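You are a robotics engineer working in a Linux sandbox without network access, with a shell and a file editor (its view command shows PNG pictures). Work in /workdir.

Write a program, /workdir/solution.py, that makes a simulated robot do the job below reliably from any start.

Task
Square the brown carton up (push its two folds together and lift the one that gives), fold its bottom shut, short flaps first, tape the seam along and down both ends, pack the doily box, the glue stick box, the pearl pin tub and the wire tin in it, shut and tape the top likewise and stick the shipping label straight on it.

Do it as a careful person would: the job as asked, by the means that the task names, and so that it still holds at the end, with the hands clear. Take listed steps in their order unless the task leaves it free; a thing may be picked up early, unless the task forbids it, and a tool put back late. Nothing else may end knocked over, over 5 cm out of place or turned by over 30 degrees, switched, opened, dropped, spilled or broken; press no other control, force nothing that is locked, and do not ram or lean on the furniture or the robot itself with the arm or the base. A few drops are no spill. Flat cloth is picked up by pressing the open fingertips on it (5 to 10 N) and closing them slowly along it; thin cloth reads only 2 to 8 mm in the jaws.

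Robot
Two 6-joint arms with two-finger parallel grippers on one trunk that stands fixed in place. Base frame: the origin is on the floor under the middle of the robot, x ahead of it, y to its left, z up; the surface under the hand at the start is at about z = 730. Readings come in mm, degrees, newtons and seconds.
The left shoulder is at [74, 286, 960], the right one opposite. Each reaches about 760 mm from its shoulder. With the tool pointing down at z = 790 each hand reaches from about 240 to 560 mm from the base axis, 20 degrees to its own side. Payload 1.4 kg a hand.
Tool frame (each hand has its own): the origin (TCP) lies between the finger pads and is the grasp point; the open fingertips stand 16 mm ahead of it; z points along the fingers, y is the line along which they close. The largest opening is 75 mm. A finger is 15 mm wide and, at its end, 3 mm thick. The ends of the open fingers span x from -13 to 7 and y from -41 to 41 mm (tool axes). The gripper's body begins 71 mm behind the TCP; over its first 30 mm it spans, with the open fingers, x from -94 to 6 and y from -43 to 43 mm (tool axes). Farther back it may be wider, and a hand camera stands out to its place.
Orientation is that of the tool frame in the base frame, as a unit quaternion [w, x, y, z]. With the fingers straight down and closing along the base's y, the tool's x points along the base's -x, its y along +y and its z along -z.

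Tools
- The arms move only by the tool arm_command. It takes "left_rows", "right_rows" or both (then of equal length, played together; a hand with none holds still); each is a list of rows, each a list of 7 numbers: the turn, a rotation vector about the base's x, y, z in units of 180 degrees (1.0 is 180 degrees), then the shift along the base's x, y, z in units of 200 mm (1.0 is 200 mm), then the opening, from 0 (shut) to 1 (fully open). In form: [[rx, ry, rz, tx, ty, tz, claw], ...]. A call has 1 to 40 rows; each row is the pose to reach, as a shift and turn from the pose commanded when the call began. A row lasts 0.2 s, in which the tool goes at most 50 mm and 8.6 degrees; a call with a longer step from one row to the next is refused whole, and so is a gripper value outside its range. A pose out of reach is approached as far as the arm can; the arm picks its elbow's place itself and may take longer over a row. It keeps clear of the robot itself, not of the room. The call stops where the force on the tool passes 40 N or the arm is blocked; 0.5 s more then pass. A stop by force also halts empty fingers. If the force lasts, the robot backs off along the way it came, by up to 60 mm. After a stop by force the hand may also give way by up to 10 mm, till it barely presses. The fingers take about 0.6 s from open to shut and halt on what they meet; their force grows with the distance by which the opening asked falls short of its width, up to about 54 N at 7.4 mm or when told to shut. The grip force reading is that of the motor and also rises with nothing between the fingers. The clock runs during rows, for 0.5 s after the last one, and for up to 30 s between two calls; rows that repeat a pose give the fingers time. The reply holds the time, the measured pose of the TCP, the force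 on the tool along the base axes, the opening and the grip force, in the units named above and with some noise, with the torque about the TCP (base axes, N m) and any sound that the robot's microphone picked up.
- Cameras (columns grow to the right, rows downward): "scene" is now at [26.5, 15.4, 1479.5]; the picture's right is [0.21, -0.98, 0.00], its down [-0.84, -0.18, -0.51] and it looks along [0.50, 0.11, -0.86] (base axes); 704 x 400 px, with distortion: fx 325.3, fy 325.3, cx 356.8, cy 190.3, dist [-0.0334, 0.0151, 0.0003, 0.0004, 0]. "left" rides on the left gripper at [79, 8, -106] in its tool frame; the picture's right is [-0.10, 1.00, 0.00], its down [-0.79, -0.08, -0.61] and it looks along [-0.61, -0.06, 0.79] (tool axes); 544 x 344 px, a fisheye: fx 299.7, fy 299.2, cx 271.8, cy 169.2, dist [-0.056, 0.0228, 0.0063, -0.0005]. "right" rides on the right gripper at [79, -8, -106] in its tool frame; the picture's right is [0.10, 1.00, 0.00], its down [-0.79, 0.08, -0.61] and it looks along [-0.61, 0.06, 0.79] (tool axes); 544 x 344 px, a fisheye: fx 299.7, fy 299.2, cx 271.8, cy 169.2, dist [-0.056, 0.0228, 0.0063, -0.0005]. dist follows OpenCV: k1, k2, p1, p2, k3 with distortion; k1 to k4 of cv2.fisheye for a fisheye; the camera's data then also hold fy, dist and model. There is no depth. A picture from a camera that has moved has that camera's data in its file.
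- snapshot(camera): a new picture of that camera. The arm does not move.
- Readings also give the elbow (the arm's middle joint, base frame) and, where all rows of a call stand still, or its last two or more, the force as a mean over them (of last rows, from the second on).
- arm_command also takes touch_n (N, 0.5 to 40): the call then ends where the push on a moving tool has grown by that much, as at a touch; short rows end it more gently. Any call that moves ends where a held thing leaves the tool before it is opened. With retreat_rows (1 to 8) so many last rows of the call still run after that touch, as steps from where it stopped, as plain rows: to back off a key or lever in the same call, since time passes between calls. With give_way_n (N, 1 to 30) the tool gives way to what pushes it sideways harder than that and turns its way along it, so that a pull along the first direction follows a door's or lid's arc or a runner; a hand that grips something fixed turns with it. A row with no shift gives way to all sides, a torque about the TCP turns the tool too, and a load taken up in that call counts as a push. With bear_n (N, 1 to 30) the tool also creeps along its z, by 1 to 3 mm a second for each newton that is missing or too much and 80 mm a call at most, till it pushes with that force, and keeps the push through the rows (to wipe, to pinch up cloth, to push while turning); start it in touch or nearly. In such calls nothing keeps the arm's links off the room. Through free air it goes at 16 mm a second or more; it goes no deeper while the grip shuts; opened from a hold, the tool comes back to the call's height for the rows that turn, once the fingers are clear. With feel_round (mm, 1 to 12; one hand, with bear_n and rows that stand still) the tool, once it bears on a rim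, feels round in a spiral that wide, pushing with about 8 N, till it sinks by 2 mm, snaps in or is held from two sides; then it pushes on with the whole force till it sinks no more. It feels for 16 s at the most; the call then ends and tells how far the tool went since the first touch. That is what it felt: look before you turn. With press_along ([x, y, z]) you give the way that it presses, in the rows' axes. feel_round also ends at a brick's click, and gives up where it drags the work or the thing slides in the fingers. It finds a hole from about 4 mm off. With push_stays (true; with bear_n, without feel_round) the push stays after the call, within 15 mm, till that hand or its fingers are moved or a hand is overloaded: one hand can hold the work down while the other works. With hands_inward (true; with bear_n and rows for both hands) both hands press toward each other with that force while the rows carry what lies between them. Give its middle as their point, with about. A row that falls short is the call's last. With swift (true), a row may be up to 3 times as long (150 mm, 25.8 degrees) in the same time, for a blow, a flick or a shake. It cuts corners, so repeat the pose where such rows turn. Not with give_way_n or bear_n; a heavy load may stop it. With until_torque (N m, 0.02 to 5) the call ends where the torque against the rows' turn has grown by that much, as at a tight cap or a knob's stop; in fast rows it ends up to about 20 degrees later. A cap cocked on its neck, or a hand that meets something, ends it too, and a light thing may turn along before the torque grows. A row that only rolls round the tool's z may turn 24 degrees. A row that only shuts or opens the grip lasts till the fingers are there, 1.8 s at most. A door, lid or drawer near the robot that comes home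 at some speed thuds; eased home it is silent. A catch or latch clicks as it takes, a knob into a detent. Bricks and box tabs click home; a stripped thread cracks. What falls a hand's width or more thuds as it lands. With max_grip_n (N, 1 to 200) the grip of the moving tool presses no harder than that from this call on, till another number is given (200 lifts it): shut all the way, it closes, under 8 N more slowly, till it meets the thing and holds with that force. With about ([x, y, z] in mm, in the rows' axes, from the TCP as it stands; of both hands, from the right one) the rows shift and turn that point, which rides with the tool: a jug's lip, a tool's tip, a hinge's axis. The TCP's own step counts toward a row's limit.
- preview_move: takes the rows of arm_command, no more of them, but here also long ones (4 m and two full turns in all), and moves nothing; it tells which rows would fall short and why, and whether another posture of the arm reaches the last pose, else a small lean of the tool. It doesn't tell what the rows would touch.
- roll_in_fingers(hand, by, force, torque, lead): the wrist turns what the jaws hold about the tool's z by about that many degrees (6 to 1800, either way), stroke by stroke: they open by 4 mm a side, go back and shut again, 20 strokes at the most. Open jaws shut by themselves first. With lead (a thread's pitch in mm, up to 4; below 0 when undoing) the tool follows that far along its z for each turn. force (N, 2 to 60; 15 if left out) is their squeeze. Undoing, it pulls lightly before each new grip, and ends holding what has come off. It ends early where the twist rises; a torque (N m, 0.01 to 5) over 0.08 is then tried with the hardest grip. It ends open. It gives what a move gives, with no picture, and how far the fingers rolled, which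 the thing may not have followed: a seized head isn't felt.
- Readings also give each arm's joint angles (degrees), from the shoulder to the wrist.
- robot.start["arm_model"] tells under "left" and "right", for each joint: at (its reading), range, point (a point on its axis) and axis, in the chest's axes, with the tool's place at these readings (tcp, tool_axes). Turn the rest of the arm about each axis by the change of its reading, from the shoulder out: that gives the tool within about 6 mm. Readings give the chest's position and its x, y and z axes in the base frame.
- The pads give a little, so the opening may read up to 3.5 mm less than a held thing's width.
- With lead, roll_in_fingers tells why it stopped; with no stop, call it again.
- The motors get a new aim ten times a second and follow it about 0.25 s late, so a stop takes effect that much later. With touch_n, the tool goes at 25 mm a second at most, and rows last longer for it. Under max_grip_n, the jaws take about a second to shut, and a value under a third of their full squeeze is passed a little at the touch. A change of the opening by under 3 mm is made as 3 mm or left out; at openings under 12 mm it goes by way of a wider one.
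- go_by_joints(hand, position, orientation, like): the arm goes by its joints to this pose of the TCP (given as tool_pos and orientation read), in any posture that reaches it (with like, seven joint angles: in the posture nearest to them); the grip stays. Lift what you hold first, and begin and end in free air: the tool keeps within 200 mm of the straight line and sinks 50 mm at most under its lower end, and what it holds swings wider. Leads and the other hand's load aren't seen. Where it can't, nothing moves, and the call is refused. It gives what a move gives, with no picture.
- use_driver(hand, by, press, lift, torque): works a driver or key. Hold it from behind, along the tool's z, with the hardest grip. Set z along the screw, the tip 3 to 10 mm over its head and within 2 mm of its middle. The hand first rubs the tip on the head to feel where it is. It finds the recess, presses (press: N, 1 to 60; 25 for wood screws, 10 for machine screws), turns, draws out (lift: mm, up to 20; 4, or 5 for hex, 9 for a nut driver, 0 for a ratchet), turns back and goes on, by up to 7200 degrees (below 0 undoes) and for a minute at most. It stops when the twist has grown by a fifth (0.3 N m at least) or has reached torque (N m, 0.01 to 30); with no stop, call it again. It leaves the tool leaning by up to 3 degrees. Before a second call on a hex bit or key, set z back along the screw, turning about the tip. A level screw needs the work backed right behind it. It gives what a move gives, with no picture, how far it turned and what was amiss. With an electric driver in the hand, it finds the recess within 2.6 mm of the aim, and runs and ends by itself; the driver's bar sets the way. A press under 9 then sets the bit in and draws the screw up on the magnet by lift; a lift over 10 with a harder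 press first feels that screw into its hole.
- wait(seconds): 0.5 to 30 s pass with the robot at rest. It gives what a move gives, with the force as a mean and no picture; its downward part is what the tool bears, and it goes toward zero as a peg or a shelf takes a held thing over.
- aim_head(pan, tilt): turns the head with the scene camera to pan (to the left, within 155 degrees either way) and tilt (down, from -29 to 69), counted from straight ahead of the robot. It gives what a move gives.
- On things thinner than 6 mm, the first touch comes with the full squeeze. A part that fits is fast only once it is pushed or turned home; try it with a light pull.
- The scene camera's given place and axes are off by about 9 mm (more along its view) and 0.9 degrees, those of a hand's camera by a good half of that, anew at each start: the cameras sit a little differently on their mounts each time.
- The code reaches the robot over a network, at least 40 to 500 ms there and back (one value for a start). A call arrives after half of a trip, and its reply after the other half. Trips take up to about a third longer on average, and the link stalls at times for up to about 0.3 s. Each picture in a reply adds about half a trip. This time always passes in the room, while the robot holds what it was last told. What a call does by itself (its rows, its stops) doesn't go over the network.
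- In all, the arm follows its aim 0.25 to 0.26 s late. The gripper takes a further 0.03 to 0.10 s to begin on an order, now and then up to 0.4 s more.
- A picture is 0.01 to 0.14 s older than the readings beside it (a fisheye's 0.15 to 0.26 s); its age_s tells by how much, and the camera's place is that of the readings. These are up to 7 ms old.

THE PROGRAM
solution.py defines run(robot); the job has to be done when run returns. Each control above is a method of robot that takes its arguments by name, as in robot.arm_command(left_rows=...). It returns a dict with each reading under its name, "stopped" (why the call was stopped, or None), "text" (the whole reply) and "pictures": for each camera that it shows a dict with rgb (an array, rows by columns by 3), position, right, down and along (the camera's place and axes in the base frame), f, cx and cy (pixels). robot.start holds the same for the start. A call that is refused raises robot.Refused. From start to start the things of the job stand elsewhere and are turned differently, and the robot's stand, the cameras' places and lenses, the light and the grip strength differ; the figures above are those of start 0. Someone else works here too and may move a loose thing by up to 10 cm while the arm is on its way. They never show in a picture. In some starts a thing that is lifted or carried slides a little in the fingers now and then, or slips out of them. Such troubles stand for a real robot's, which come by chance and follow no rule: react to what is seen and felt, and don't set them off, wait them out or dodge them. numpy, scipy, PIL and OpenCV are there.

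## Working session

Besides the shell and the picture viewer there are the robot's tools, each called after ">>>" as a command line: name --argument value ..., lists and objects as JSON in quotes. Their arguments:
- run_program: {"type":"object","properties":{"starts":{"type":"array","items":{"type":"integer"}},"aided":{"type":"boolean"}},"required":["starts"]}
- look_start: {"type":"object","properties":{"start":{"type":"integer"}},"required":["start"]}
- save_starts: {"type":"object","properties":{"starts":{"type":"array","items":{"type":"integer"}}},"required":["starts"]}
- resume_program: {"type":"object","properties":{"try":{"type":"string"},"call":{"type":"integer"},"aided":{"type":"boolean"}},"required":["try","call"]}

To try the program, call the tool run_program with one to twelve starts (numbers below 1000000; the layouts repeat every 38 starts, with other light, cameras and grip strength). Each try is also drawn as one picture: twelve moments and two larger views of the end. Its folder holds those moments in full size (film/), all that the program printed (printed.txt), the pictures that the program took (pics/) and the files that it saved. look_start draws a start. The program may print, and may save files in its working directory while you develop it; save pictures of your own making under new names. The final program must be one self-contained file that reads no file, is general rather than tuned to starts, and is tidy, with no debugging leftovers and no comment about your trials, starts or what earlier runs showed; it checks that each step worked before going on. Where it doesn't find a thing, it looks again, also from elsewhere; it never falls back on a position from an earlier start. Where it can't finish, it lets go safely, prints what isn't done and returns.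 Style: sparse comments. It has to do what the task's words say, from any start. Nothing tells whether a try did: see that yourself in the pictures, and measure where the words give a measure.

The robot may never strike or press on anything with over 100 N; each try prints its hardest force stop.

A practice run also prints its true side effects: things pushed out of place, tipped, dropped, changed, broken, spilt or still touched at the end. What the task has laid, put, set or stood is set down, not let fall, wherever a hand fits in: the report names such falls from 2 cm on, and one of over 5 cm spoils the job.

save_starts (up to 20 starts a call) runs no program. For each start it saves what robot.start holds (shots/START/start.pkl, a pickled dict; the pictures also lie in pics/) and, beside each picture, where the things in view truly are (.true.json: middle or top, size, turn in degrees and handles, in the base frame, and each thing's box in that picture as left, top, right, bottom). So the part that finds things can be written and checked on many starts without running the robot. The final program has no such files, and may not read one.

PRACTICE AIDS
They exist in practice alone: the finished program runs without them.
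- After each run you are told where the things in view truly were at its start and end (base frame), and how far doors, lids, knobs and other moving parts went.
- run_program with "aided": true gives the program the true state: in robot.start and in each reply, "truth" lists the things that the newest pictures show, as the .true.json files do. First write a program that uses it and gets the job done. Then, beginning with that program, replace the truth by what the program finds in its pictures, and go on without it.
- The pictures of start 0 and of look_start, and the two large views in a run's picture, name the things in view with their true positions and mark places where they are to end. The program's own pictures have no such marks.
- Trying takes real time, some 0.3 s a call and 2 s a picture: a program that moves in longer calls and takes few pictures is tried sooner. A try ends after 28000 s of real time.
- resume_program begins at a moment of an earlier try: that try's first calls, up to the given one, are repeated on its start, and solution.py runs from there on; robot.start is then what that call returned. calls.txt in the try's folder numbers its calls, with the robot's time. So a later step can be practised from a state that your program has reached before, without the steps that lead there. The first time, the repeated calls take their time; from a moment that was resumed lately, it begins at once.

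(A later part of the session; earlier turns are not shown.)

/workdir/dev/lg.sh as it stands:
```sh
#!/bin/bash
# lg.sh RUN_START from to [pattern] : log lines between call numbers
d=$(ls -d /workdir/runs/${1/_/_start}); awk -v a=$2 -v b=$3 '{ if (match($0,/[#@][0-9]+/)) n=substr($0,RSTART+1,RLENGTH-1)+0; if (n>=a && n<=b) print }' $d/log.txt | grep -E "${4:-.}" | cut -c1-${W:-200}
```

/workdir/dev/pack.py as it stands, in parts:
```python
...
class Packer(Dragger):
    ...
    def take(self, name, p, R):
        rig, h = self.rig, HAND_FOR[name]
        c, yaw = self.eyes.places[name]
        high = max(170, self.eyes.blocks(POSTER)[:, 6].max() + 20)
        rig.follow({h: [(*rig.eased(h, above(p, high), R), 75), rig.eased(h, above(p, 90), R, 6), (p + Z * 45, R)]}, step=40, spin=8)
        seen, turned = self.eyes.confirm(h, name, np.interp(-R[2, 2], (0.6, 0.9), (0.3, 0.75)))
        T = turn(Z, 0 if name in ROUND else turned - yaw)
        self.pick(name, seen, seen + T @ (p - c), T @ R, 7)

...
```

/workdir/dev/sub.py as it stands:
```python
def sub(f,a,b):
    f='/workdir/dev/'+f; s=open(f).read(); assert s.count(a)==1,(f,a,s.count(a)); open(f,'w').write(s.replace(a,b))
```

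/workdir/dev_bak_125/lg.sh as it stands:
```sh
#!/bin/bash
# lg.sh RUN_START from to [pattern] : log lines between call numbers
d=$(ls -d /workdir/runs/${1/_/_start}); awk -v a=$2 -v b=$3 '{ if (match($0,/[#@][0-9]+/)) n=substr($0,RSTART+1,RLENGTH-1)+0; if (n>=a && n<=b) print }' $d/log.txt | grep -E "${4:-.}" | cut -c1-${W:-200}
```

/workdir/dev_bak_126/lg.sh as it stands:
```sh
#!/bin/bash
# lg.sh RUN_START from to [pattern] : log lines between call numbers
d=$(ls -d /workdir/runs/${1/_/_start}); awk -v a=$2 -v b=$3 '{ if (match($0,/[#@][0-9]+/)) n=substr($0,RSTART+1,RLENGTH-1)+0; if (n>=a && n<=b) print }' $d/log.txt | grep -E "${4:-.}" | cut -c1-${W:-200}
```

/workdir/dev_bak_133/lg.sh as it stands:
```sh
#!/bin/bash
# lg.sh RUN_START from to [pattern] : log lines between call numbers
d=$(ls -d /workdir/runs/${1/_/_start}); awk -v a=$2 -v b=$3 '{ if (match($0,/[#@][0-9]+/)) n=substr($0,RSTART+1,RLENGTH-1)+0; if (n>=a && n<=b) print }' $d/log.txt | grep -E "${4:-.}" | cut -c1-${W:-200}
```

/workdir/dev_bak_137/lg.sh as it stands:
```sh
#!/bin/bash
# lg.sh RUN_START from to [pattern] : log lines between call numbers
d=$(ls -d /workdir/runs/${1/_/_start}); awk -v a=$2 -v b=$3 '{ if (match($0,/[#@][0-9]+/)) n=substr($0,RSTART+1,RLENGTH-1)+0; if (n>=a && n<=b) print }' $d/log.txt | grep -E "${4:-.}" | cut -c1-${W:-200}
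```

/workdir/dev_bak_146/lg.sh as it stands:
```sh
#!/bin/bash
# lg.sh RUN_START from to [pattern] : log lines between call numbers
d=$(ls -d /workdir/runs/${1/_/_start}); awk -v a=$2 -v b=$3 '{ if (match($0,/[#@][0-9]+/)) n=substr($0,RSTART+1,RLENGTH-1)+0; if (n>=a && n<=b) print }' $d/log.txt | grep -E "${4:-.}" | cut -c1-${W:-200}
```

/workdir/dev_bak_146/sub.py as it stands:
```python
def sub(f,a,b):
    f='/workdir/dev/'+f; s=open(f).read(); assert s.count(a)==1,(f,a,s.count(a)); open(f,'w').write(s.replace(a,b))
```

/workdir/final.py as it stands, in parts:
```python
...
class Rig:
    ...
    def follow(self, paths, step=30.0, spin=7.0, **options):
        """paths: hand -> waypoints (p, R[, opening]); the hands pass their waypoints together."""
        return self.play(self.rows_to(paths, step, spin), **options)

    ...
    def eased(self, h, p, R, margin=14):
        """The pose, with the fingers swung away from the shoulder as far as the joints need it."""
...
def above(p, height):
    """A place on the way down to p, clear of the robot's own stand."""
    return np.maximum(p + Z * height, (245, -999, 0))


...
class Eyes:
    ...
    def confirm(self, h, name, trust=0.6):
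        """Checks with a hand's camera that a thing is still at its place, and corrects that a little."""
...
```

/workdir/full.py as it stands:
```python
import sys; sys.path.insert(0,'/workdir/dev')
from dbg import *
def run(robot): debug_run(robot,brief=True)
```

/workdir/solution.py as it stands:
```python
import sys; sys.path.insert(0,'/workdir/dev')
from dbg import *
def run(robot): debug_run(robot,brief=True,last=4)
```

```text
truly, at the start (base frame, mm): brown carton middle [386.0, 0.0, 732.0], turned -88.0 degrees; doily box middle [496.0, 194.0, 746.0], turned -64.0 degrees; brown carton inside top [347.0, -1.0, 803.0], turned -88.0 degrees; glue stick box middle [346.0, 247.0, 741.0], turned -36.0 degrees; pearl pin tub middle [630.0, -142.0, 747.0], turned 127.0 degrees; wire tin middle [788.0, -315.0, 743.0], turned 159.0 degrees; shipping label middle [539.0, 330.0, 805.0], turned -91.0 degrees; brown carton left wall middle [385.0, 30.0, 738.0], turned to 2.0 degrees (shut 90.0, open 0.0); brown carton left bottom flap middle [308.0, 27.0, 738.0], turned to 0.0 degrees (shut 90.0, open 0.0); brown carton left top flap middle [463.0, 33.0, 738.0], turned to 0.0 degrees (shut 90.0, open 0.0); brown carton front bottom flap middle [305.0, -3.0, 732.0], turned to 0.0 degrees (shut 90.0, open 0.0); brown carton front top flap middle [467.0, 3.0, 732.0], turned to 0.0 degrees (shut 90.0, open 0.0); teal tape gun middle [497.0, -400.0, 759.0], turned 16.0 degrees; label feeder middle [565.0, 330.0, 767.0], turned -91.0 degrees; brown carton back wall middle [391.0, -140.0, 741.0], turned to 178.0 degrees (shut 90.0, open 0.0); brown carton back bottom flap middle [310.0, -143.0, 741.0], turned to 0.0 degrees (shut 90.0, open 0.0)
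truly, at the end (base frame, mm): brown carton middle [357.0, -101.0, 846.0], turned -44.0 degrees; doily box middle [496.0, 194.0, 746.0], turned -64.0 degrees; brown carton inside top [407.0, -50.0, 886.0], turned -44.0 degrees; glue stick box middle [346.0, 247.0, 741.0], turned -36.0 degrees; pearl pin tub middle [476.0, -249.0, 747.0], turned 118.0 degrees; wire tin middle [430.0, -314.0, 743.0], turned 157.0 degrees; shipping label middle [539.0, 330.0, 805.0], turned -91.0 degrees; doily ruffle middle [202.0, 558.0, 769.0], turned -16.0 degrees; doily ruffle middle [285.0, 574.0, 769.0], turned 31.0 degrees; ribbon bow middle [390.0, 595.0, 762.0], turned 101.0 degrees; doily ruffle middle [186.0, 643.0, 769.0], turned -157.0 degrees; doily ruffle middle [268.0, 659.0, 769.0], turned -110.0 degrees; pick board middle [277.0, 617.0, 743.0], turned -79.0 degrees; doily ruffle middle [351.0, 675.0, 769.0], turned -63.0 degrees; teal tape gun middle [515.0, -413.0, 759.0], turned 63.0 degrees; brown carton front bottom flap middle [377.0, -81.0, 914.0], turned to 52.6 degrees (shut 90.0, open 0.0)
truly, parts that move: brown carton left wall turns from 90 (shut) to 0 (open) degrees: 2 at the start, 2 to 135 on the way, 87.2 at the end; brown carton left bottom flap turns from 90 (shut) to 0 (open) degrees: 0 at the start, -5.1 to 98.4 on the way, 88.7 at the end; brown carton left top flap turns from 90 (shut) to 0 (open) degrees: 0 at the start, 0 to 0 on the way, 0 at the end; brown carton front bottom flap turns from 90 (shut) to 0 (open) degrees: 0 at the start, 0 to 90.5 on the way, 52.6 at the end; brown carton front top flap turns from 90 (shut) to 0 (open) degrees: 0 at the start, -0.1 to 1.4 on the way, 1.4 at the end; brown carton back wall turns from 90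 (shut) to 0 (open) degrees: 178 at the start, 45 to 178 on the way, 92.8 at the end; brown carton back bottom flap turns from 90 (shut) to 0 (open) degrees: 0 at the start, -1.3 to 90.4 on the way, 50.4 at the end; brown carton right bottom flap turns from 90 (shut) to 0 (open) degrees: -0 at the start, -0 to 161.2 on the way, 91.4 at the end

start 6234: the program ran to its end; ended at 336 s after 194 calls; force stops 0; side effects: none; picture: runs/149_start6234/film.png
truly, at the start (base frame, mm): brown carton middle [386.0, 0.0, 732.0], turned -88.0 degrees; doily box middle [496.0, 194.0, 746.0], turned -64.0 degrees; brown carton inside top [347.0, -1.0, 803.0], turned -88.0 degrees; glue stick box middle [346.0, 247.0, 741.0], turned -36.0 degrees; pearl pin tub middle [630.0, -142.0, 747.0], turned 127.0 degrees; wire tin middle [788.0, -315.0, 743.0], turned 159.0 degrees; shipping label middle [539.0, 330.0, 805.0], turned -91.0 degrees; brown carton left wall middle [385.0, 30.0, 738.0], turned to 2.0 degrees (shut 90.0, open 0.0); brown carton left bottom flap middle [308.0, 27.0, 738.0], turned to 0.0 degrees (shut 90.0, open 0.0); brown carton left top flap middle [463.0, 33.0, 738.0], turned to 0.0 degrees (shut 90.0, open 0.0); brown carton front bottom flap middle [305.0, -3.0, 732.0], turned to 0.0 degrees (shut 90.0, open 0.0); brown carton front top flap middle [467.0, 3.0, 732.0], turned to 0.0 degrees (shut 90.0, open 0.0); label feeder middle [565.0, 330.0, 767.0], turned -91.0 degrees; teal tape gun middle [497.0, -400.0, 759.0], turned 16.0 degrees; brown carton back wall middle [391.0, -140.0, 741.0], turned to 178.0 degrees (shut 90.0, open 0.0); brown carton right bottom flap middle [315.0, -173.0, 734.0], turned to -0.0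 degrees (shut 90.0, open 0.0)
truly, at the end (base frame, mm): brown carton middle [354.0, -89.0, 846.0], turned -41.0 degrees; doily box middle [496.0, 194.0, 746.0], turned -64.0 degrees; brown carton inside top [402.0, -35.0, 886.0], turned -41.0 degrees; glue stick box middle [346.0, 247.0, 741.0], turned -36.0 degrees; pearl pin tub middle [556.0, -251.0, 747.0], turned 117.0 degrees; wire tin middle [459.0, -268.0, 743.0], turned 164.0 degrees; shipping label middle [539.0, 330.0, 805.0], turned -91.0 degrees; doily ruffle middle [202.0, 558.0, 769.0], turned -16.0 degrees; doily ruffle middle [285.0, 574.0, 769.0], turned 31.0 degrees; ribbon bow middle [390.0, 595.0, 762.0], turned 101.0 degrees; doily ruffle middle [186.0, 643.0, 769.0], turned -157.0 degrees; doily ruffle middle [268.0, 659.0, 769.0], turned -110.0 degrees; pick board middle [277.0, 617.0, 743.0], turned -79.0 degrees; doily ruffle middle [351.0, 675.0, 769.0], turned -63.0 degrees; teal tape gun middle [515.0, -414.0, 759.0], turned 63.0 degrees; label feeder middle [565.0, 330.0, 767.0], turned -91.0 degrees
truly, parts that move: brown carton left wall turns from 90 (shut) to 0 (open) degrees: 2 at the start, 2 to 135 on the way, 87.2 at the end; brown carton left bottom flap turns from 90 (shut) to 0 (open) degrees: 0 at the start, -5 to 98.4 on the way, 88.7 at the end; brown carton left top flap turns from 90 (shut) to 0 (open) degrees: 0 at the start, 0 to 0 on the way, 0 at the end; brown carton front bottom flap turns from 90 (shut) to 0 (open) degrees: 0 at the start, -0.2 to 90.4 on the way, 52.6 at the end; brown carton front top flap turns from 90 (shut) to 0 (open) degrees: 0 at the start, 0 to 2.4 on the way, 1.7 at the end; brown carton back wall turns from 90 (shut) to 0 (open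) degrees: 178 at the start, 45 to 178 on the way, 92.8 at the end; brown carton right bottom flap turns from 90 (shut) to 0 (open) degrees: -0 at the start, -0 to 159 on the way, 90.2 at the end; brown carton back bottom flap turns from 90 (shut) to 0 (open) degrees: 0 at the start, -1.8 to 90.3 on the way, 50.3 at the end

start 6106: the program ran to its end; ended at 329 s after 193 calls; force stops 0; side effects: none; picture: runs/149_start6106/film.png
truly, at the start (base frame, mm): brown carton middle [389.0, 5.0, 732.0], turned -64.0 degrees; doily box middle [395.0, 240.0, 746.0], turned -17.0 degrees; brown carton inside top [353.0, -13.0, 803.0], turned -64.0 degrees; glue stick box middle [474.0, 403.0, 741.0], turned -164.0 degrees; pearl pin tub middle [652.0, -204.0, 747.0], turned 102.0 degrees; wire tin middle [779.0, -335.0, 743.0], turned 157.0 degrees; shipping label middle [593.0, 317.0, 805.0], turned -88.0 degrees; doily ruffle middle [202.0, 558.0, 769.0], turned -16.0 degrees; doily ruffle middle [285.0, 574.0, 769.0], turned 31.0 degrees; doily ruffle middle [186.0, 643.0, 769.0], turned -157.0 degrees; ribbon bow middle [390.0, 595.0, 762.0], turned 101.0 degrees; doily ruffle middle [268.0, 659.0, 769.0], turned -110.0 degrees; pick board middle [277.0, 617.0, 743.0], turned -79.0 degrees; doily ruffle middle [351.0, 675.0, 769.0], turned -63.0 degrees; teal tape gun middle [513.0, -411.0, 759.0], turned 22.0 degrees; brown carton right bottom flap middle [394.0, -182.0, 734.0], turned to -0.0 degrees (shut 90.0, open 0.0)
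truly, at the end (base frame, mm): brown carton middle [364.0, -109.0, 846.0], turned -44.0 degrees; doily box middle [395.0, 240.0, 746.0], turned -17.0 degrees; brown carton inside top [414.0, -58.0, 886.0], turned -44.0 degrees; glue stick box middle [474.0, 403.0, 741.0], turned -164.0 degrees; pearl pin tub middle [493.0, -276.0, 747.0], turned 96.0 degrees; wire tin middle [425.0, -340.0, 743.0], turned 153.0 degrees; shipping label middle [593.0, 317.0, 805.0], turned -88.0 degrees; doily ruffle middle [285.0, 574.0, 769.0], turned 31.0 degrees; doily ruffle middle [202.0, 558.0, 769.0], turned -16.0 degrees; ribbon bow middle [390.0, 595.0, 762.0], turned 101.0 degrees; doily ruffle middle [268.0, 659.0, 769.0], turned -110.0 degrees; doily ruffle middle [186.0, 643.0, 769.0], turned -157.0 degrees; pick board middle [277.0, 617.0, 743.0], turned -79.0 degrees; doily ruffle middle [351.0, 675.0, 769.0], turned -63.0 degrees; teal tape gun middle [525.0, -421.0, 759.0], turned 55.0 degrees; brown carton front bottom flap middle [383.0, -89.0, 914.0], turned to 52.6 degrees (shut 90.0, open 0.0)
truly, parts that move: brown carton right bottom flap turns from 90 (shut) to 0 (open) degrees: -0 at the start, -0 to 162.3 on the way, 91.4 at the end; brown carton left top flap turns from 90 (shut) to 0 (open) degrees: 0 at the start, 0 to 0 on the way, 0 at the end; brown carton left wall turns from 90 (shut) to 0 (open) degrees: 2 at the start, 2 to 135 on the way, 87.2 at the end; brown carton front top flap turns from 90 (shut) to 0 (open) degrees: 0 at the start, -0.9 to 1.2 on the way, 1.2 at the end; brown carton left bottom flap turns from 90 (shut) to 0 (open) degrees: 0 at the start, -4.9 to 97.8 on the way, 88.7 at the end; brown carton front bottom flap turns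 from 90 (shut) to 0 (open) degrees: 0 at the start, -0.1 to 90.5 on the way, 52.6 at the end; brown carton back top flap turns from 90 (shut) to 0 (open) degrees: 0 at the start, 0 to 2.8 on the way, 0.9 at the end; brown carton back wall turns from 90 (shut) to 0 (open) degrees: 178 at the start, 45 to 178 on the way, 92.8 at the end

start 6144: the program ran to its end; ended at 306 s after 192 calls; force stops 0; side effects: none; picture: runs/149_start6144/film.png
truly, at the start (base frame, mm): brown carton middle [389.0, 5.0, 732.0], turned -64.0 degrees; doily box middle [395.0, 240.0, 746.0], turned -17.0 degrees; brown carton inside top [353.0, -13.0, 803.0], turned -64.0 degrees; glue stick box middle [474.0, 403.0, 741.0], turned -164.0 degrees; pearl pin tub middle [652.0, -204.0, 747.0], turned 102.0 degrees; wire tin middle [779.0, -335.0, 743.0], turned 157.0 degrees; shipping label middle [593.0, 317.0, 805.0], turned -88.0 degrees; brown carton left top flap middle [445.0, 66.0, 738.0], turned to 0.0 degrees (shut 90.0, open 0.0); brown carton left wall middle [375.0, 32.0, 738.0], turned to 2.0 degrees (shut 90.0, open 0.0); brown carton front top flap middle [462.0, 40.0, 732.0], turned to 0.0 degrees (shut 90.0, open 0.0); brown carton left bottom flap middle [306.0, -2.0, 738.0], turned to 0.0 degrees (shut 90.0, open 0.0); brown carton front bottom flap middle [316.0, -31.0, 732.0], turned to 0.0 degrees (shut 90.0, open 0.0); teal tape gun middle [513.0, -411.0, 759.0], turned 22.0 degrees; brown carton back top flap middle [523.0, -85.0, 741.0], turned to 0.0 degrees (shut 90.0, open 0.0); brown carton back wall middle [450.0, -121.0, 741.0], turned to 178.0 degrees (shut 90.0, open 0.0); label feeder middle [619.0, 318.0, 767.0],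 turned -88.0 degrees
truly, at the end (base frame, mm): brown carton middle [358.0, -108.0, 846.0], turned -45.0 degrees; doily box middle [395.0, 240.0, 746.0], turned -17.0 degrees; brown carton inside top [409.0, -57.0, 886.0], turned -45.0 degrees; glue stick box middle [474.0, 403.0, 741.0], turned -164.0 degrees; pearl pin tub middle [491.0, -276.0, 747.0], turned 96.0 degrees; wire tin middle [426.0, -340.0, 743.0], turned 153.0 degrees; shipping label middle [593.0, 317.0, 805.0], turned -88.0 degrees; doily ruffle middle [285.0, 574.0, 769.0], turned 31.0 degrees; doily ruffle middle [202.0, 558.0, 769.0], turned -16.0 degrees; ribbon bow middle [390.0, 595.0, 762.0], turned 101.0 degrees; doily ruffle middle [268.0, 659.0, 769.0], turned -110.0 degrees; pick board middle [277.0, 617.0, 743.0], turned -79.0 degrees; doily ruffle middle [186.0, 643.0, 769.0], turned -157.0 degrees; doily ruffle middle [351.0, 675.0, 769.0], turned -63.0 degrees; teal tape gun middle [526.0, -424.0, 759.0], turned 55.0 degrees; brown carton front bottom flap middle [379.0, -88.0, 914.0], turned to 52.6 degrees (shut 90.0, open 0.0)
truly, parts that move: brown carton left top flap turns from 90 (shut) to 0 (open) degrees: 0 at the start, 0 to 0 on the way, 0 at the end; brown carton left wall turns from 90 (shut) to 0 (open) degrees: 2 at the start, 2 to 135 on the way, 87.3 at the end; brown carton front top flap turns from 90 (shut) to 0 (open) degrees: 0 at the start, 0 to 4 on the way, 1.6 at the end; brown carton left bottom flap turns from 90 (shut) to 0 (open) degrees: 0 at the start, -4.5 to 96.5 on the way, 88.7 at the end; brown carton front bottom flap turns from 90 (shut) to 0 (open) degrees: 0 at the start, 0 to 90.4 on the way, 52.6 at the end; brown carton back top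 flap turns from 90 (shut) to 0 (open) degrees: 0 at the start, 0 to 4.1 on the way, 0.6 at the end; brown carton back wall turns from 90 (shut) to 0 (open) degrees: 178 at the start, 45 to 178 on the way, 92.7 at the end; brown carton right bottom flap turns from 90 (shut) to 0 (open) degrees: -0 at the start, -0 to 160.1 on the way, 90.2 at the end

start 6182: the program ran to its end; ended at 386 s after 217 calls; force stops 0; side effects: none; picture: runs/149_start6182/film.png
truly, at the start (base frame, mm): brown carton middle [389.0, 5.0, 732.0], turned -64.0 degrees; doily box middle [395.0, 240.0, 746.0], turned -17.0 degrees; brown carton inside top [353.0, -13.0, 803.0], turned -64.0 degrees; glue stick box middle [474.0, 403.0, 741.0], turned -164.0 degrees; pearl pin tub middle [652.0, -204.0, 747.0], turned 102.0 degrees; wire tin middle [779.0, -335.0, 743.0], turned 157.0 degrees; shipping label middle [593.0, 317.0, 805.0], turned -88.0 degrees; brown carton left wall middle [375.0, 32.0, 738.0], turned to 2.0 degrees (shut 90.0, open 0.0); brown carton left bottom flap middle [306.0, -2.0, 738.0], turned to 0.0 degrees (shut 90.0, open 0.0); brown carton left top flap middle [445.0, 66.0, 738.0], turned to 0.0 degrees (shut 90.0, open 0.0); brown carton front bottom flap middle [316.0, -31.0, 732.0], turned to 0.0 degrees (shut 90.0, open 0.0); brown carton front top flap middle [462.0, 40.0, 732.0], turned to 0.0 degrees (shut 90.0, open 0.0); teal tape gun middle [513.0, -411.0, 759.0], turned 22.0 degrees; brown carton right bottom flap middle [394.0, -182.0, 734.0], turned to -0.0 degrees (shut 90.0, open 0.0); brown carton back bottom flap middle [377.0, -157.0, 741.0], turned to 0.0 degrees (shut 90.0, open 0.0); brown carton back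 wall middle [450.0, -121.0, 741.0], turned to 178.0 degrees (shut 90.0, open 0.0)
truly, at the end (base frame, mm): brown carton middle [358.0, -103.0, 846.0], turned -43.0 degrees; doily box middle [395.0, 240.0, 746.0], turned -17.0 degrees; brown carton inside top [407.0, -51.0, 886.0], turned -43.0 degrees; glue stick box middle [474.0, 403.0, 741.0], turned -164.0 degrees; pearl pin tub middle [493.0, -255.0, 747.0], turned 78.0 degrees; wire tin middle [425.0, -337.0, 743.0], turned 154.0 degrees; shipping label middle [593.0, 317.0, 805.0], turned -88.0 degrees; doily ruffle middle [285.0, 574.0, 769.0], turned 31.0 degrees; doily ruffle middle [202.0, 558.0, 769.0], turned -16.0 degrees; ribbon bow middle [390.0, 595.0, 762.0], turned 101.0 degrees; doily ruffle middle [268.0, 659.0, 769.0], turned -110.0 degrees; doily ruffle middle [186.0, 643.0, 769.0], turned -157.0 degrees; pick board middle [277.0, 617.0, 743.0], turned -79.0 degrees; doily ruffle middle [351.0, 675.0, 769.0], turned -63.0 degrees; teal tape gun middle [525.0, -422.0, 759.0], turned 56.0 degrees; brown carton front bottom flap middle [377.0, -82.0, 914.0], turned to 52.6 degrees (shut 90.0, open 0.0)
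truly, parts that move: brown carton left wall turns from 90 (shut) to 0 (open) degrees: 2 at the start, 2 to 135 on the way, 87.2 at the end; brown carton left bottom flap turns from 90 (shut) to 0 (open) degrees: 0 at the start, -4.9 to 97.2 on the way, 88.7 at the end; brown carton left top flap turns from 90 (shut) to 0 (open) degrees: 0 at the start, 0 to 0 on the way, 0 at the end; brown carton front bottom flap turns from 90 (shut) to 0 (open) degrees: 0 at the start, -0.3 to 90.5 on the way, 52.6 at the end; brown carton front top flap turns from 90 (shut) to 0 (open) degrees: 0 at the start, 0 to 1.5 on the way, 1.5 at the end; brown carton right bottom flap turns from 90 (shut) to 0 (open) degrees: -0 at the start, -0 to 158.6 on the way, 90.2 at the end; brown carton back bottom flap turns from 90 (shut) to 0 (open) degrees: 0 at the start, -1.3 to 90.3 on the way, 50.3 at the end; brown carton back wall turns from 90 (shut) to 0 (open) degrees: 178 at the start, 45 to 178 on the way, 92.8 at the end
!! #154 Upset the pearl pin tub has moved confirm:137<take:61

start 6096: the program ran to its end; ended at 384 s after 210 calls; force stops 0; side effects: none; picture: runs/149_start6096/film.png
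truly, at the start (base frame, mm): brown carton middle [391.0, -15.0, 732.0], turned -64.0 degrees; doily box middle [280.0, 210.0, 746.0], turned -43.0 degrees; brown carton inside top [355.0, -33.0, 803.0], turned -64.0 degrees; glue stick box middle [380.0, 414.0, 741.0], turned -90.0 degrees; pearl pin tub middle [664.0, -210.0, 747.0], turned 4.0 degrees; wire tin middle [773.0, -369.0, 743.0], turned 49.0 degrees; shipping label middle [484.0, 299.0, 805.0], turned -97.0 degrees; label feeder middle [510.0, 295.0, 767.0], turned -97.0 degrees; brown carton left top flap middle [447.0, 46.0, 738.0], turned to 0.0 degrees (shut 90.0, open 0.0); brown carton left wall middle [378.0, 12.0, 738.0], turned to 2.0 degrees (shut 90.0, open 0.0); brown carton front top flap middle [464.0, 21.0, 732.0], turned to 0.0 degrees (shut 90.0, open 0.0); brown carton left bottom flap middle [308.0, -22.0, 738.0], turned to 0.0 degrees (shut 90.0, open 0.0); brown carton front bottom flap middle [318.0, -51.0, 732.0], turned to 0.0 degrees (shut 90.0, open 0.0); teal tape gun middle [507.0, -414.0, 759.0], turned 17.0 degrees; brown carton right bottom flap middle [396.0, -202.0, 734.0], turned to -0.0 degrees (shut 90.0, open 0.0); brown carton back bottom flap middle [380.0, -177.0, 741.0], turned to 0.0 degrees (shut 90.0, open 0.0)
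truly, at the end (base frame, mm): brown carton middle [360.0, -105.0, 846.0], turned -45.0 degrees; doily box middle [300.0, 222.0, 746.0], turned -17.0 degrees; brown carton inside top [410.0, -54.0, 886.0], turned -45.0 degrees; glue stick box middle [380.0, 414.0, 741.0], turned -90.0 degrees; pearl pin tub middle [493.0, -271.0, 747.0], turned -1.0 degrees; wire tin middle [435.0, -338.0, 743.0], turned 49.0 degrees; shipping label middle [484.0, 299.0, 805.0], turned -97.0 degrees; doily ruffle middle [285.0, 574.0, 769.0], turned 31.0 degrees; doily ruffle middle [202.0, 558.0, 769.0], turned -16.0 degrees; ribbon bow middle [390.0, 595.0, 762.0], turned 101.0 degrees; doily ruffle middle [268.0, 659.0, 769.0], turned -110.0 degrees; doily ruffle middle [186.0, 643.0, 769.0], turned -157.0 degrees; pick board middle [277.0, 617.0, 743.0], turned -79.0 degrees; doily ruffle middle [351.0, 675.0, 769.0], turned -63.0 degrees; label feeder middle [510.0, 295.0, 767.0], turned -97.0 degrees; teal tape gun middle [530.0, -423.0, 759.0], turned 63.0 degrees
truly, parts that move: brown carton left top flap turns from 90 (shut) to 0 (open) degrees: 0 at the start, 0 to 0 on the way, 0 at the end; brown carton left wall turns from 90 (shut) to 0 (open) degrees: 2 at the start, 2 to 135 on the way, 87.2 at the end; brown carton front top flap turns from 90 (shut) to 0 (open) degrees: 0 at the start, -2.4 to 1.3 on the way, 0.6 at the end; brown carton left bottom flap turns from 90 (shut) to 0 (open) degrees: 0 at the start, -4.8 to 98.6 on the way, 88.7 at the end; brown carton front bottom flap turns from 90 (shut) to 0 (open) degrees: 0 at the start, -0.4 to 90.4 on the way, 52.6 at the end; brown carton right bottom flap turns from 90 (shut) to 0 (open) degrees: -0 at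 the start, -0 to 159 on the way, 90.6 at the end; brown carton back bottom flap turns from 90 (shut) to 0 (open) degrees: 0 at the start, -1.5 to 90.3 on the way, 50.4 at the end; brown carton back top flap turns from 90 (shut) to 0 (open) degrees: 0 at the start, 0 to 3.6 on the way, 0.3 at the end

start 6134: the program ran to its end; ended at 351 s after 208 calls; force stops 0; side effects: none; picture: runs/149_start6134/film.png
truly, at the start (base frame, mm): brown carton middle [391.0, -15.0, 732.0], turned -64.0 degrees; doily box middle [280.0, 210.0, 746.0], turned -43.0 degrees; brown carton inside top [355.0, -33.0, 803.0], turned -64.0 degrees; glue stick box middle [380.0, 414.0, 741.0], turned -90.0 degrees; pearl pin tub middle [664.0, -210.0, 747.0], turned 4.0 degrees; wire tin middle [773.0, -369.0, 743.0], turned 49.0 degrees; shipping label middle [484.0, 299.0, 805.0], turned -97.0 degrees; brown carton left wall middle [378.0, 12.0, 738.0], turned to 2.0 degrees (shut 90.0, open 0.0); brown carton left bottom flap middle [308.0, -22.0, 738.0], turned to 0.0 degrees (shut 90.0, open 0.0); brown carton left top flap middle [447.0, 46.0, 738.0], turned to 0.0 degrees (shut 90.0, open 0.0); brown carton front bottom flap middle [318.0, -51.0, 732.0], turned to 0.0 degrees (shut 90.0, open 0.0); brown carton front top flap middle [464.0, 21.0, 732.0], turned to 0.0 degrees (shut 90.0, open 0.0); teal tape gun middle [507.0, -414.0, 759.0], turned 17.0 degrees; label feeder middle [510.0, 295.0, 767.0], turned -97.0 degrees; brown carton back wall middle [453.0, -141.0, 741.0], turned to 178.0 degrees (shut 90.0, open 0.0); brown carton back bottom flap middle [380.0, -177.0, 741.0], turned to 0.0 degrees (shut 90.0, open 0.0)
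truly, at the end (base frame, mm): brown carton middle [361.0, -108.0, 846.0], turned -47.0 degrees; doily box middle [305.0, 220.0, 746.0], turned -18.0 degrees; brown carton inside top [413.0, -58.0, 886.0], turned -47.0 degrees; glue stick box middle [380.0, 414.0, 741.0], turned -90.0 degrees; pearl pin tub middle [494.0, -276.0, 747.0], turned -1.0 degrees; wire tin middle [433.0, -340.0, 743.0], turned 49.0 degrees; shipping label middle [484.0, 299.0, 805.0], turned -97.0 degrees; doily ruffle middle [285.0, 574.0, 769.0], turned 31.0 degrees; doily ruffle middle [202.0, 558.0, 769.0], turned -16.0 degrees; ribbon bow middle [390.0, 595.0, 762.0], turned 101.0 degrees; doily ruffle middle [268.0, 659.0, 769.0], turned -110.0 degrees; doily ruffle middle [186.0, 643.0, 769.0], turned -157.0 degrees; pick board middle [277.0, 617.0, 743.0], turned -79.0 degrees; label feeder middle [510.0, 295.0, 767.0], turned -97.0 degrees; doily ruffle middle [351.0, 675.0, 769.0], turned -63.0 degrees; teal tape gun middle [531.0, -427.0, 759.0], turned 63.0 degrees
truly, parts that move: brown carton left wall turns from 90 (shut) to 0 (open) degrees: 2 at the start, 2 to 135 on the way, 87.2 at the end; brown carton left bottom flap turns from 90 (shut) to 0 (open) degrees: 0 at the start, -5 to 98.5 on the way, 88.7 at the end; brown carton left top flap turns from 90 (shut) to 0 (open) degrees: 0 at the start, 0 to 0 on the way, 0 at the end; brown carton front bottom flap turns from 90 (shut) to 0 (open) degrees: 0 at the start, -0.1 to 90.4 on the way, 52.6 at the end; brown carton front top flap turns from 90 (shut) to 0 (open) degrees: 0 at the start, -2 to 1.3 on the way, 0.9 at the end; brown carton back wall turns from 90 (shut) to 0 (open) degrees: 178 at the start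, 45 to 178 on the way, 92.8 at the end; brown carton back bottom flap turns from 90 (shut) to 0 (open) degrees: 0 at the start, -1.3 to 90.3 on the way, 50.2 at the end; brown carton right bottom flap turns from 90 (shut) to 0 (open) degrees: -0 at the start, -0 to 159.2 on the way, 90 at the end

start 6081: the program ran to its end; ended at 390 s after 224 calls; force stops 0; side effects: none; picture: runs/149_start6081/film.png
truly, at the start (base frame, mm): brown carton middle [374.0, -62.0, 732.0], turned -79.0 degrees; doily box middle [421.0, 171.0, 746.0], turned 13.0 degrees; brown carton inside top [335.0, -69.0, 803.0], turned -79.0 degrees; glue stick box middle [384.0, 356.0, 741.0], turned 84.0 degrees; pearl pin tub middle [769.0, -385.0, 747.0], turned 51.0 degrees; wire tin middle [683.0, -338.0, 743.0], turned -94.0 degrees; shipping label middle [549.0, 273.0, 805.0], turned -90.0 degrees; brown carton left wall middle [369.0, -32.0, 738.0], turned to 2.0 degrees (shut 90.0, open 0.0); brown carton left bottom flap middle [293.0, -47.0, 738.0], turned to 0.0 degrees (shut 90.0, open 0.0); teal tape gun middle [507.0, -485.0, 759.0], turned 21.0 degrees; brown carton left top flap middle [445.0, -17.0, 738.0], turned to 0.0 degrees (shut 90.0, open 0.0); brown carton front bottom flap middle [294.0, -77.0, 732.0], turned to 0.0 degrees (shut 90.0, open 0.0); brown carton front top flap middle [454.0, -46.0, 732.0], turned to 0.0 degrees (shut 90.0, open 0.0); brown carton right bottom flap middle [331.0, -243.0, 734.0], turned to -0.0 degrees (shut 90.0, open 0.0); label feeder middle [575.0, 273.0, 767.0], turned -90.0 degrees; brown carton back bottom flap middle [321.0, -215.0, 741.0], turned to 0.0 degrees (shut 90.0, open 0.0)
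truly, at the end (base frame, mm): brown carton middle [360.0, -103.0, 846.0], turned -44.0 degrees; doily box middle [350.0, 242.0, 746.0], turned -11.0 degrees; brown carton inside top [410.0, -52.0, 886.0], turned -44.0 degrees; glue stick box middle [384.0, 356.0, 741.0], turned 84.0 degrees; pearl pin tub middle [480.0, -271.0, 747.0], turned 61.0 degrees; wire tin middle [556.0, -319.0, 743.0], turned -93.0 degrees; shipping label middle [549.0, 273.0, 805.0], turned -90.0 degrees; doily ruffle middle [285.0, 504.0, 769.0], turned 31.0 degrees; doily ruffle middle [202.0, 488.0, 769.0], turned -16.0 degrees; ribbon bow middle [390.0, 524.0, 762.0], turned 101.0 degrees; doily ruffle middle [268.0, 588.0, 769.0], turned -110.0 degrees; doily ruffle middle [186.0, 572.0, 769.0], turned -157.0 degrees; pick board middle [277.0, 546.0, 743.0], turned -79.0 degrees; doily ruffle middle [351.0, 604.0, 769.0], turned -63.0 degrees; teal tape gun middle [489.0, -475.0, 759.0], turned 56.0 degrees; brown carton front bottom flap middle [380.0, -83.0, 914.0], turned to 52.6 degrees (shut 90.0, open 0.0)
truly, parts that move: brown carton left wall turns from 90 (shut) to 0 (open) degrees: 2 at the start, 2 to 135 on the way, 87.3 at the end; brown carton left bottom flap turns from 90 (shut) to 0 (open) degrees: 0 at the start, -5.2 to 96.8 on the way, 88.7 at the end; brown carton left top flap turns from 90 (shut) to 0 (open) degrees: 0 at the start, 0 to 0 on the way, 0 at the end; brown carton front bottom flap turns from 90 (shut) to 0 (open) degrees: 0 at the start, -0.7 to 90.4 on the way, 52.6 at the end; brown carton front top flap turns from 90 (shut) to 0 (open) degrees: 0 at the start, 0 to 2.7 on the way, 1.7 at the end; brown carton right bottom flap turns from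 90 (shut) to 0 (open) degrees: -0 at the start, -0 to 159.4 on the way, 90.4 at the end; brown carton back bottom flap turns from 90 (shut) to 0 (open) degrees: 0 at the start, -1.3 to 90.3 on the way, 50.2 at the end; brown carton back wall turns from 90 (shut) to 0 (open) degrees: 178 at the start, 45 to 178 on the way, 92.7 at the end
!! #99 Upset the carton's fold didn't rise square_up:176<square:129

start 6105: the program ran to its end; ended at 386 s after 216 calls; force stops 0; side effects: none; picture: runs/149_start6105/film.png
truly, at the start (base frame, mm): brown carton middle [410.0, -97.0, 732.0], turned -79.0 degrees; doily box middle [505.0, 123.0, 746.0], turned 43.0 degrees; brown carton inside top [371.0, -105.0, 803.0], turned -79.0 degrees; glue stick box middle [398.0, 264.0, 741.0], turned -5.0 degrees; pearl pin tub middle [648.0, -321.0, 747.0], turned -146.0 degrees; wire tin middle [765.0, -383.0, 743.0], turned 48.0 degrees; shipping label middle [585.0, 237.0, 805.0], turned -90.0 degrees; doily ruffle middle [238.0, 452.0, 769.0], turned -16.0 degrees; doily ruffle middle [320.0, 468.0, 769.0], turned 31.0 degrees; doily ruffle middle [221.0, 537.0, 769.0], turned -157.0 degrees; doily ruffle middle [304.0, 553.0, 769.0], turned -110.0 degrees; ribbon bow middle [426.0, 489.0, 762.0], turned 101.0 degrees; pick board middle [312.0, 510.0, 743.0], turned -79.0 degrees; doily ruffle middle [386.0, 569.0, 769.0], turned -63.0 degrees; brown carton back bottom flap middle [357.0, -250.0, 741.0], turned to 0.0 degrees (shut 90.0, open 0.0); teal tape gun middle [542.0, -521.0, 759.0], turned 21.0 degrees
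truly, at the end (base frame, mm): brown carton middle [362.0, -112.0, 846.0], turned -46.0 degrees; doily box middle [285.0, 203.0, 746.0], turned 98.0 degrees; brown carton inside top [414.0, -62.0, 886.0], turned -46.0 degrees; glue stick box middle [398.0, 264.0, 741.0], turned -5.0 degrees; pearl pin tub middle [554.0, -293.0, 747.0], turned -143.0 degrees; wire tin middle [456.0, -307.0, 743.0], turned 54.0 degrees; shipping label middle [585.0, 237.0, 805.0], turned -90.0 degrees; doily ruffle middle [238.0, 452.0, 769.0], turned -16.0 degrees; doily ruffle middle [320.0, 468.0, 769.0], turned 31.0 degrees; doily ruffle middle [221.0, 537.0, 769.0], turned -157.0 degrees; doily ruffle middle [304.0, 553.0, 769.0], turned -110.0 degrees; ribbon bow middle [426.0, 489.0, 762.0], turned 101.0 degrees; pick board middle [312.0, 510.0, 743.0], turned -79.0 degrees; doily ruffle middle [386.0, 569.0, 769.0], turned -63.0 degrees; teal tape gun middle [486.0, -463.0, 759.0], turned 55.0 degrees; brown carton front bottom flap middle [383.0, -93.0, 914.0], turned to 52.6 degrees (shut 90.0, open 0.0)
truly, parts that move: brown carton back bottom flap turns from 90 (shut) to 0 (open) degrees: 0 at the start, -1.4 to 90.3 on the way, 50.1 at the end; brown carton back wall turns from 90 (shut) to 0 (open) degrees: 178 at the start, 45 to 178 on the way, 92.7 at the end; brown carton left wall turns from 90 (shut) to 0 (open) degrees: 2 at the start, 2 to 135 on the way, 87.3 at the end; brown carton left top flap turns from 90 (shut) to 0 (open) degrees: 0 at the start, 0 to 0 on the way, 0 at the end; brown carton left bottom flap turns from 90 (shut) to 0 (open) degrees: 0 at the start, -5.1 to 96.4 on the way, 88.7 at the end; brown carton front top flap turns from 90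 (shut) to 0 (open) degrees: 0 at the start, 0 to 2.9 on the way, 1.8 at the end; brown carton front bottom flap turns from 90 (shut) to 0 (open) degrees: 0 at the start, 0 to 90.4 on the way, 52.6 at the end; brown carton back top flap turns from 90 (shut) to 0 (open) degrees: 0 at the start, -0.3 to 1.8 on the way, -0.3 at the end
!! #180 Upset the wire tin has moved confirm:137<take:61
```

```bash
cd /workdir/runs; for d in 149_*; do awk -v d="$d" '/confirm (wire tin|pearl)/{c=$0} /pick:.*max_grip_n.: 18/{ if (match($0,/R \[ *[0-9.]+/)) {x=substr($0,RSTART+3,RLENGTH-3)+0; if (x>720) {print d, substr(c,1,50), "|", substr($0,index($0,"R ["),70)}}}' $d/log.txt; done; cd ../dev; W=200 ./lg.sh 149_6105 176 184 | cut -c1-170;  W=200 ./lg.sh 149_6182 150 160 | cut -c1-170
```

```text
149_start6081 @199 confirm pearl pin tub  err [-0.2 -3.3] 0.0 | R [ 768.9 -395.2  764.1] F[ 3.8 -0.9  0.4] o50.7   
149_start6082 @185 confirm wire tin  err [ 2.8 -3.5] 0.0 | R [ 784.  -316.6  767.2] F[-1.7 -0.3  3.1] o50.1   
149_start6096 @185 confirm wire tin  err [6.3 1.2] 0.0 | R [ 773.3 -367.2  771.8] F[3.5 0.2 0.3] o50.0   
149_start6105 @191 confirm wire tin  err [5.6 3.7] 0.0 | R [ 764.4 -382.7  756. ] F[ 0.2  0.2 -0.3] o50.0   
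149_start6106 @168 confirm wire tin  err [3.5 5.1] 0.0 | R [ 775.4 -335.5  758.2] F[-3.5  0.6  3.4] o49.9   
149_start6120 @168 confirm wire tin  err [ 3.8 -7.4] 0.0 | R [ 785.8 -316.1  770.5] F[2.3 0.2 4.3] o48.7   
149_start6134 @183 confirm wire tin  err [4.  7.7] 0.0 | R [ 771.5 -369.6  769.5] F[ 3.3 -0.1 -1.1] o49.9   
149_start6144 @166 confirm wire tin  err [4.5 7.1] 0.0 | R [ 778.1 -334.   757.4] F[-2.7 -0.4  6.1] o49.6   
149_start6158 @170 confirm wire tin  err [ 3.3 -7.8] 0.0 | R [ 783.7 -316.6  768.1] F[ 2.8 -0.2  3.3] o50.2   
149_start6182 @191 confirm wire tin  err [5.  1.1] 0.0 | R [ 777.6 -335.6  757.8] F[-1.2 -0.5  3.4] o49.5   
149_start6196 @166 confirm wire tin  err [ 0.9 -8.1] 0.0 | R [ 786.7 -316.5  770.7] F[-2.6 -0.1  1.5] o48.3   
149_start6234 @168 confirm wire tin  err [ 3.5 -7. ] 0.0 | R [ 784.8 -316.8  769.6] F[2.8 0.3 7.4] o49.0   
@177 locate wire tin worth 0.85 [ 772.3 -380.4    0. ] err [7.3 2.6] 0.0 0.1s
  #178 take:60<relocate:148  R [ 767.3 -383.5  801.1] F[-6.3  1.   1.4] o73.6   
  #179 view:37<confirm:128 {'seconds': 0.5} L [ 285.5  402.8 1003.7] F[-0.8  0.5 -0.1] o0.0 R [ 767.5 -383.4  801.6] F[-2.7  0.4  0.3] o73.6   
!! #180 Upset the wire tin has moved confirm:137<take:61
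@180 confirm wire tin the wire tin has moved err [7.3 2.6] 0.0
  #181 withdraw:26<attempt:18 {'seconds': 1.5} L [ 285.5  402.8 1003.7] F[-0.4 -0.6 -0.5] o0.0 R [ 767.5 -383.3  801.6] F[-1.7  0.7  1.1] o73.6   
  #182 withdraw:37<attempt:18 {'max_grip_n': 200} L [ 286.6  402.6 1003.4] F[-1.4  0.1 -1.3] o11.8 R [ 767.4 -383.5  801.9] F[ 1.  -1.3 -0.6] o73.6   
  #183 withdraw:38<attempt:18  L [ 286.6  402.5 1003.4] F[-0.3  0.1 -0.6] o11.8 R [ 745.5 -381.   842.1] F[ 7.3 -1.5 -1.5] o73.6   
  #184 withdraw:40<attempt:18  R [ 268.8 -440.5  997.3] F[ 2.5 -0.9  0.6] o73.6   
@150 locate doily box worth 0.97 [397.1 241.7 161.8] err [2.1 1.7] -1.2 0.1s
@150 locate glue stick box worth 0.92 [ 474.7  406.  -162.2] err [0.7 3. ] 1.8 0.1s
@150 locate pearl pin tub worth 0.89 [ 653.5 -202.2    0. ] err [1.5 1.8] 0.0 0.0s
@150 locate wire tin worth 0.84 [ 784.8 -334.4    0. ] err [5.8 0.6] 0.0 0.0s
@151 locate pearl pin tub worth 0.89 [ 653.6 -202.4    0. ] err [1.6 1.6] 0.0 0.0s
  #152 take:60<relocate:148  R [ 654.  -203.1  805.4] F[-0.3  0.3  1. ] o75.0   
  #153 view:37<confirm:128 {'seconds': 0.5} L [ 279.8  411.3 1004.6] F[-0.5  0.2  0.4] o0.0 R [ 653.9 -203.1  805.4] F[0.2 0.  0. ] o75.0   
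!! #154 Upset the pearl pin tub has moved confirm:137<take:61
@154 confirm pearl pin tub the pearl pin tub has moved err [ 23.6 -81.4] 0.0
  #155 withdraw:26<attempt:18 {'seconds': 1.5} L [ 279.8  411.3 1004.6] F[-0.5 -0.9 -0.9] o0.0 R [ 653.9 -203.1  805.2] F[-0.4 -0.2  0.2] o75.0   
  #156 withdraw:37<attempt:18 {'max_grip_n': 200} L [ 280.   412.2 1004.5] F[1.2 0.2 0.1] o12.0 R [ 654.5 -202.5  806.5] F[-1.7  0.7  0.8] o75.0   
  #157 withdraw:38<attempt:18  L [ 279.9  412.2 1004.5] F[ 1.  -0.2  0.6] o12.0 R [ 640.1 -204.7  853.5] F[ 1.7  0.2 -0.2] o75.0   
  #158 withdraw:40<attempt:18  R [ 267.6 -439.2  997.8] F[ 1.2 -1.4  1.9] o75.0   
@160 locate tape gun worth 0.85 [ 516.7 -408.7   22.2] err [3.7 2.3] 0.2 0.4s
@160 locate upturned tape gun worth 0.26 [580.8 -85.3 -16.1] err [ 67.8 325.7] -38.1 0.3s
@160 parking ((array([ 527.9, -415.9,  730. ]), 56), (array([-60., -17.,   1.]), array([[-0.8,  0. ,  0.6],
       [ 0. ,  1. ,  0. ],
       [-0.6,  0. , -0.8]]))) 2.0s
```

```bash
cd /workdir/dev; python3 - <<'E'
from sub import sub
sub('pack.py',"""        rig.follow({h: [(*rig.eased(h, above(p, high), R), 75), rig.eased(h, above(p, 90), R, 6), (p + Z * 45, R)]}, step=40, spin=8)
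        seen, turned = self.eyes.confirm(h, name, np.interp(-R[2, 2], (0.6, 0.9), (0.3, 0.75)))
""","""        low, trust = (np.interp(-R[2, 2], (0.6, 0.9), ends) for ends in ((36, 45), (0.3, 0.75)))
        rig.follow({h: [(*rig.eased(h, above(p, high), R), 75), rig.eased(h, above(p, 90), R, 6), (p + Z * low, R)]}, step=40, spin=8)
        seen, turned = self.eyes.confirm(h, name, trust)
""")
E
cp /workdir/full.py /workdir/solution.py
```

```text
(no output)
```

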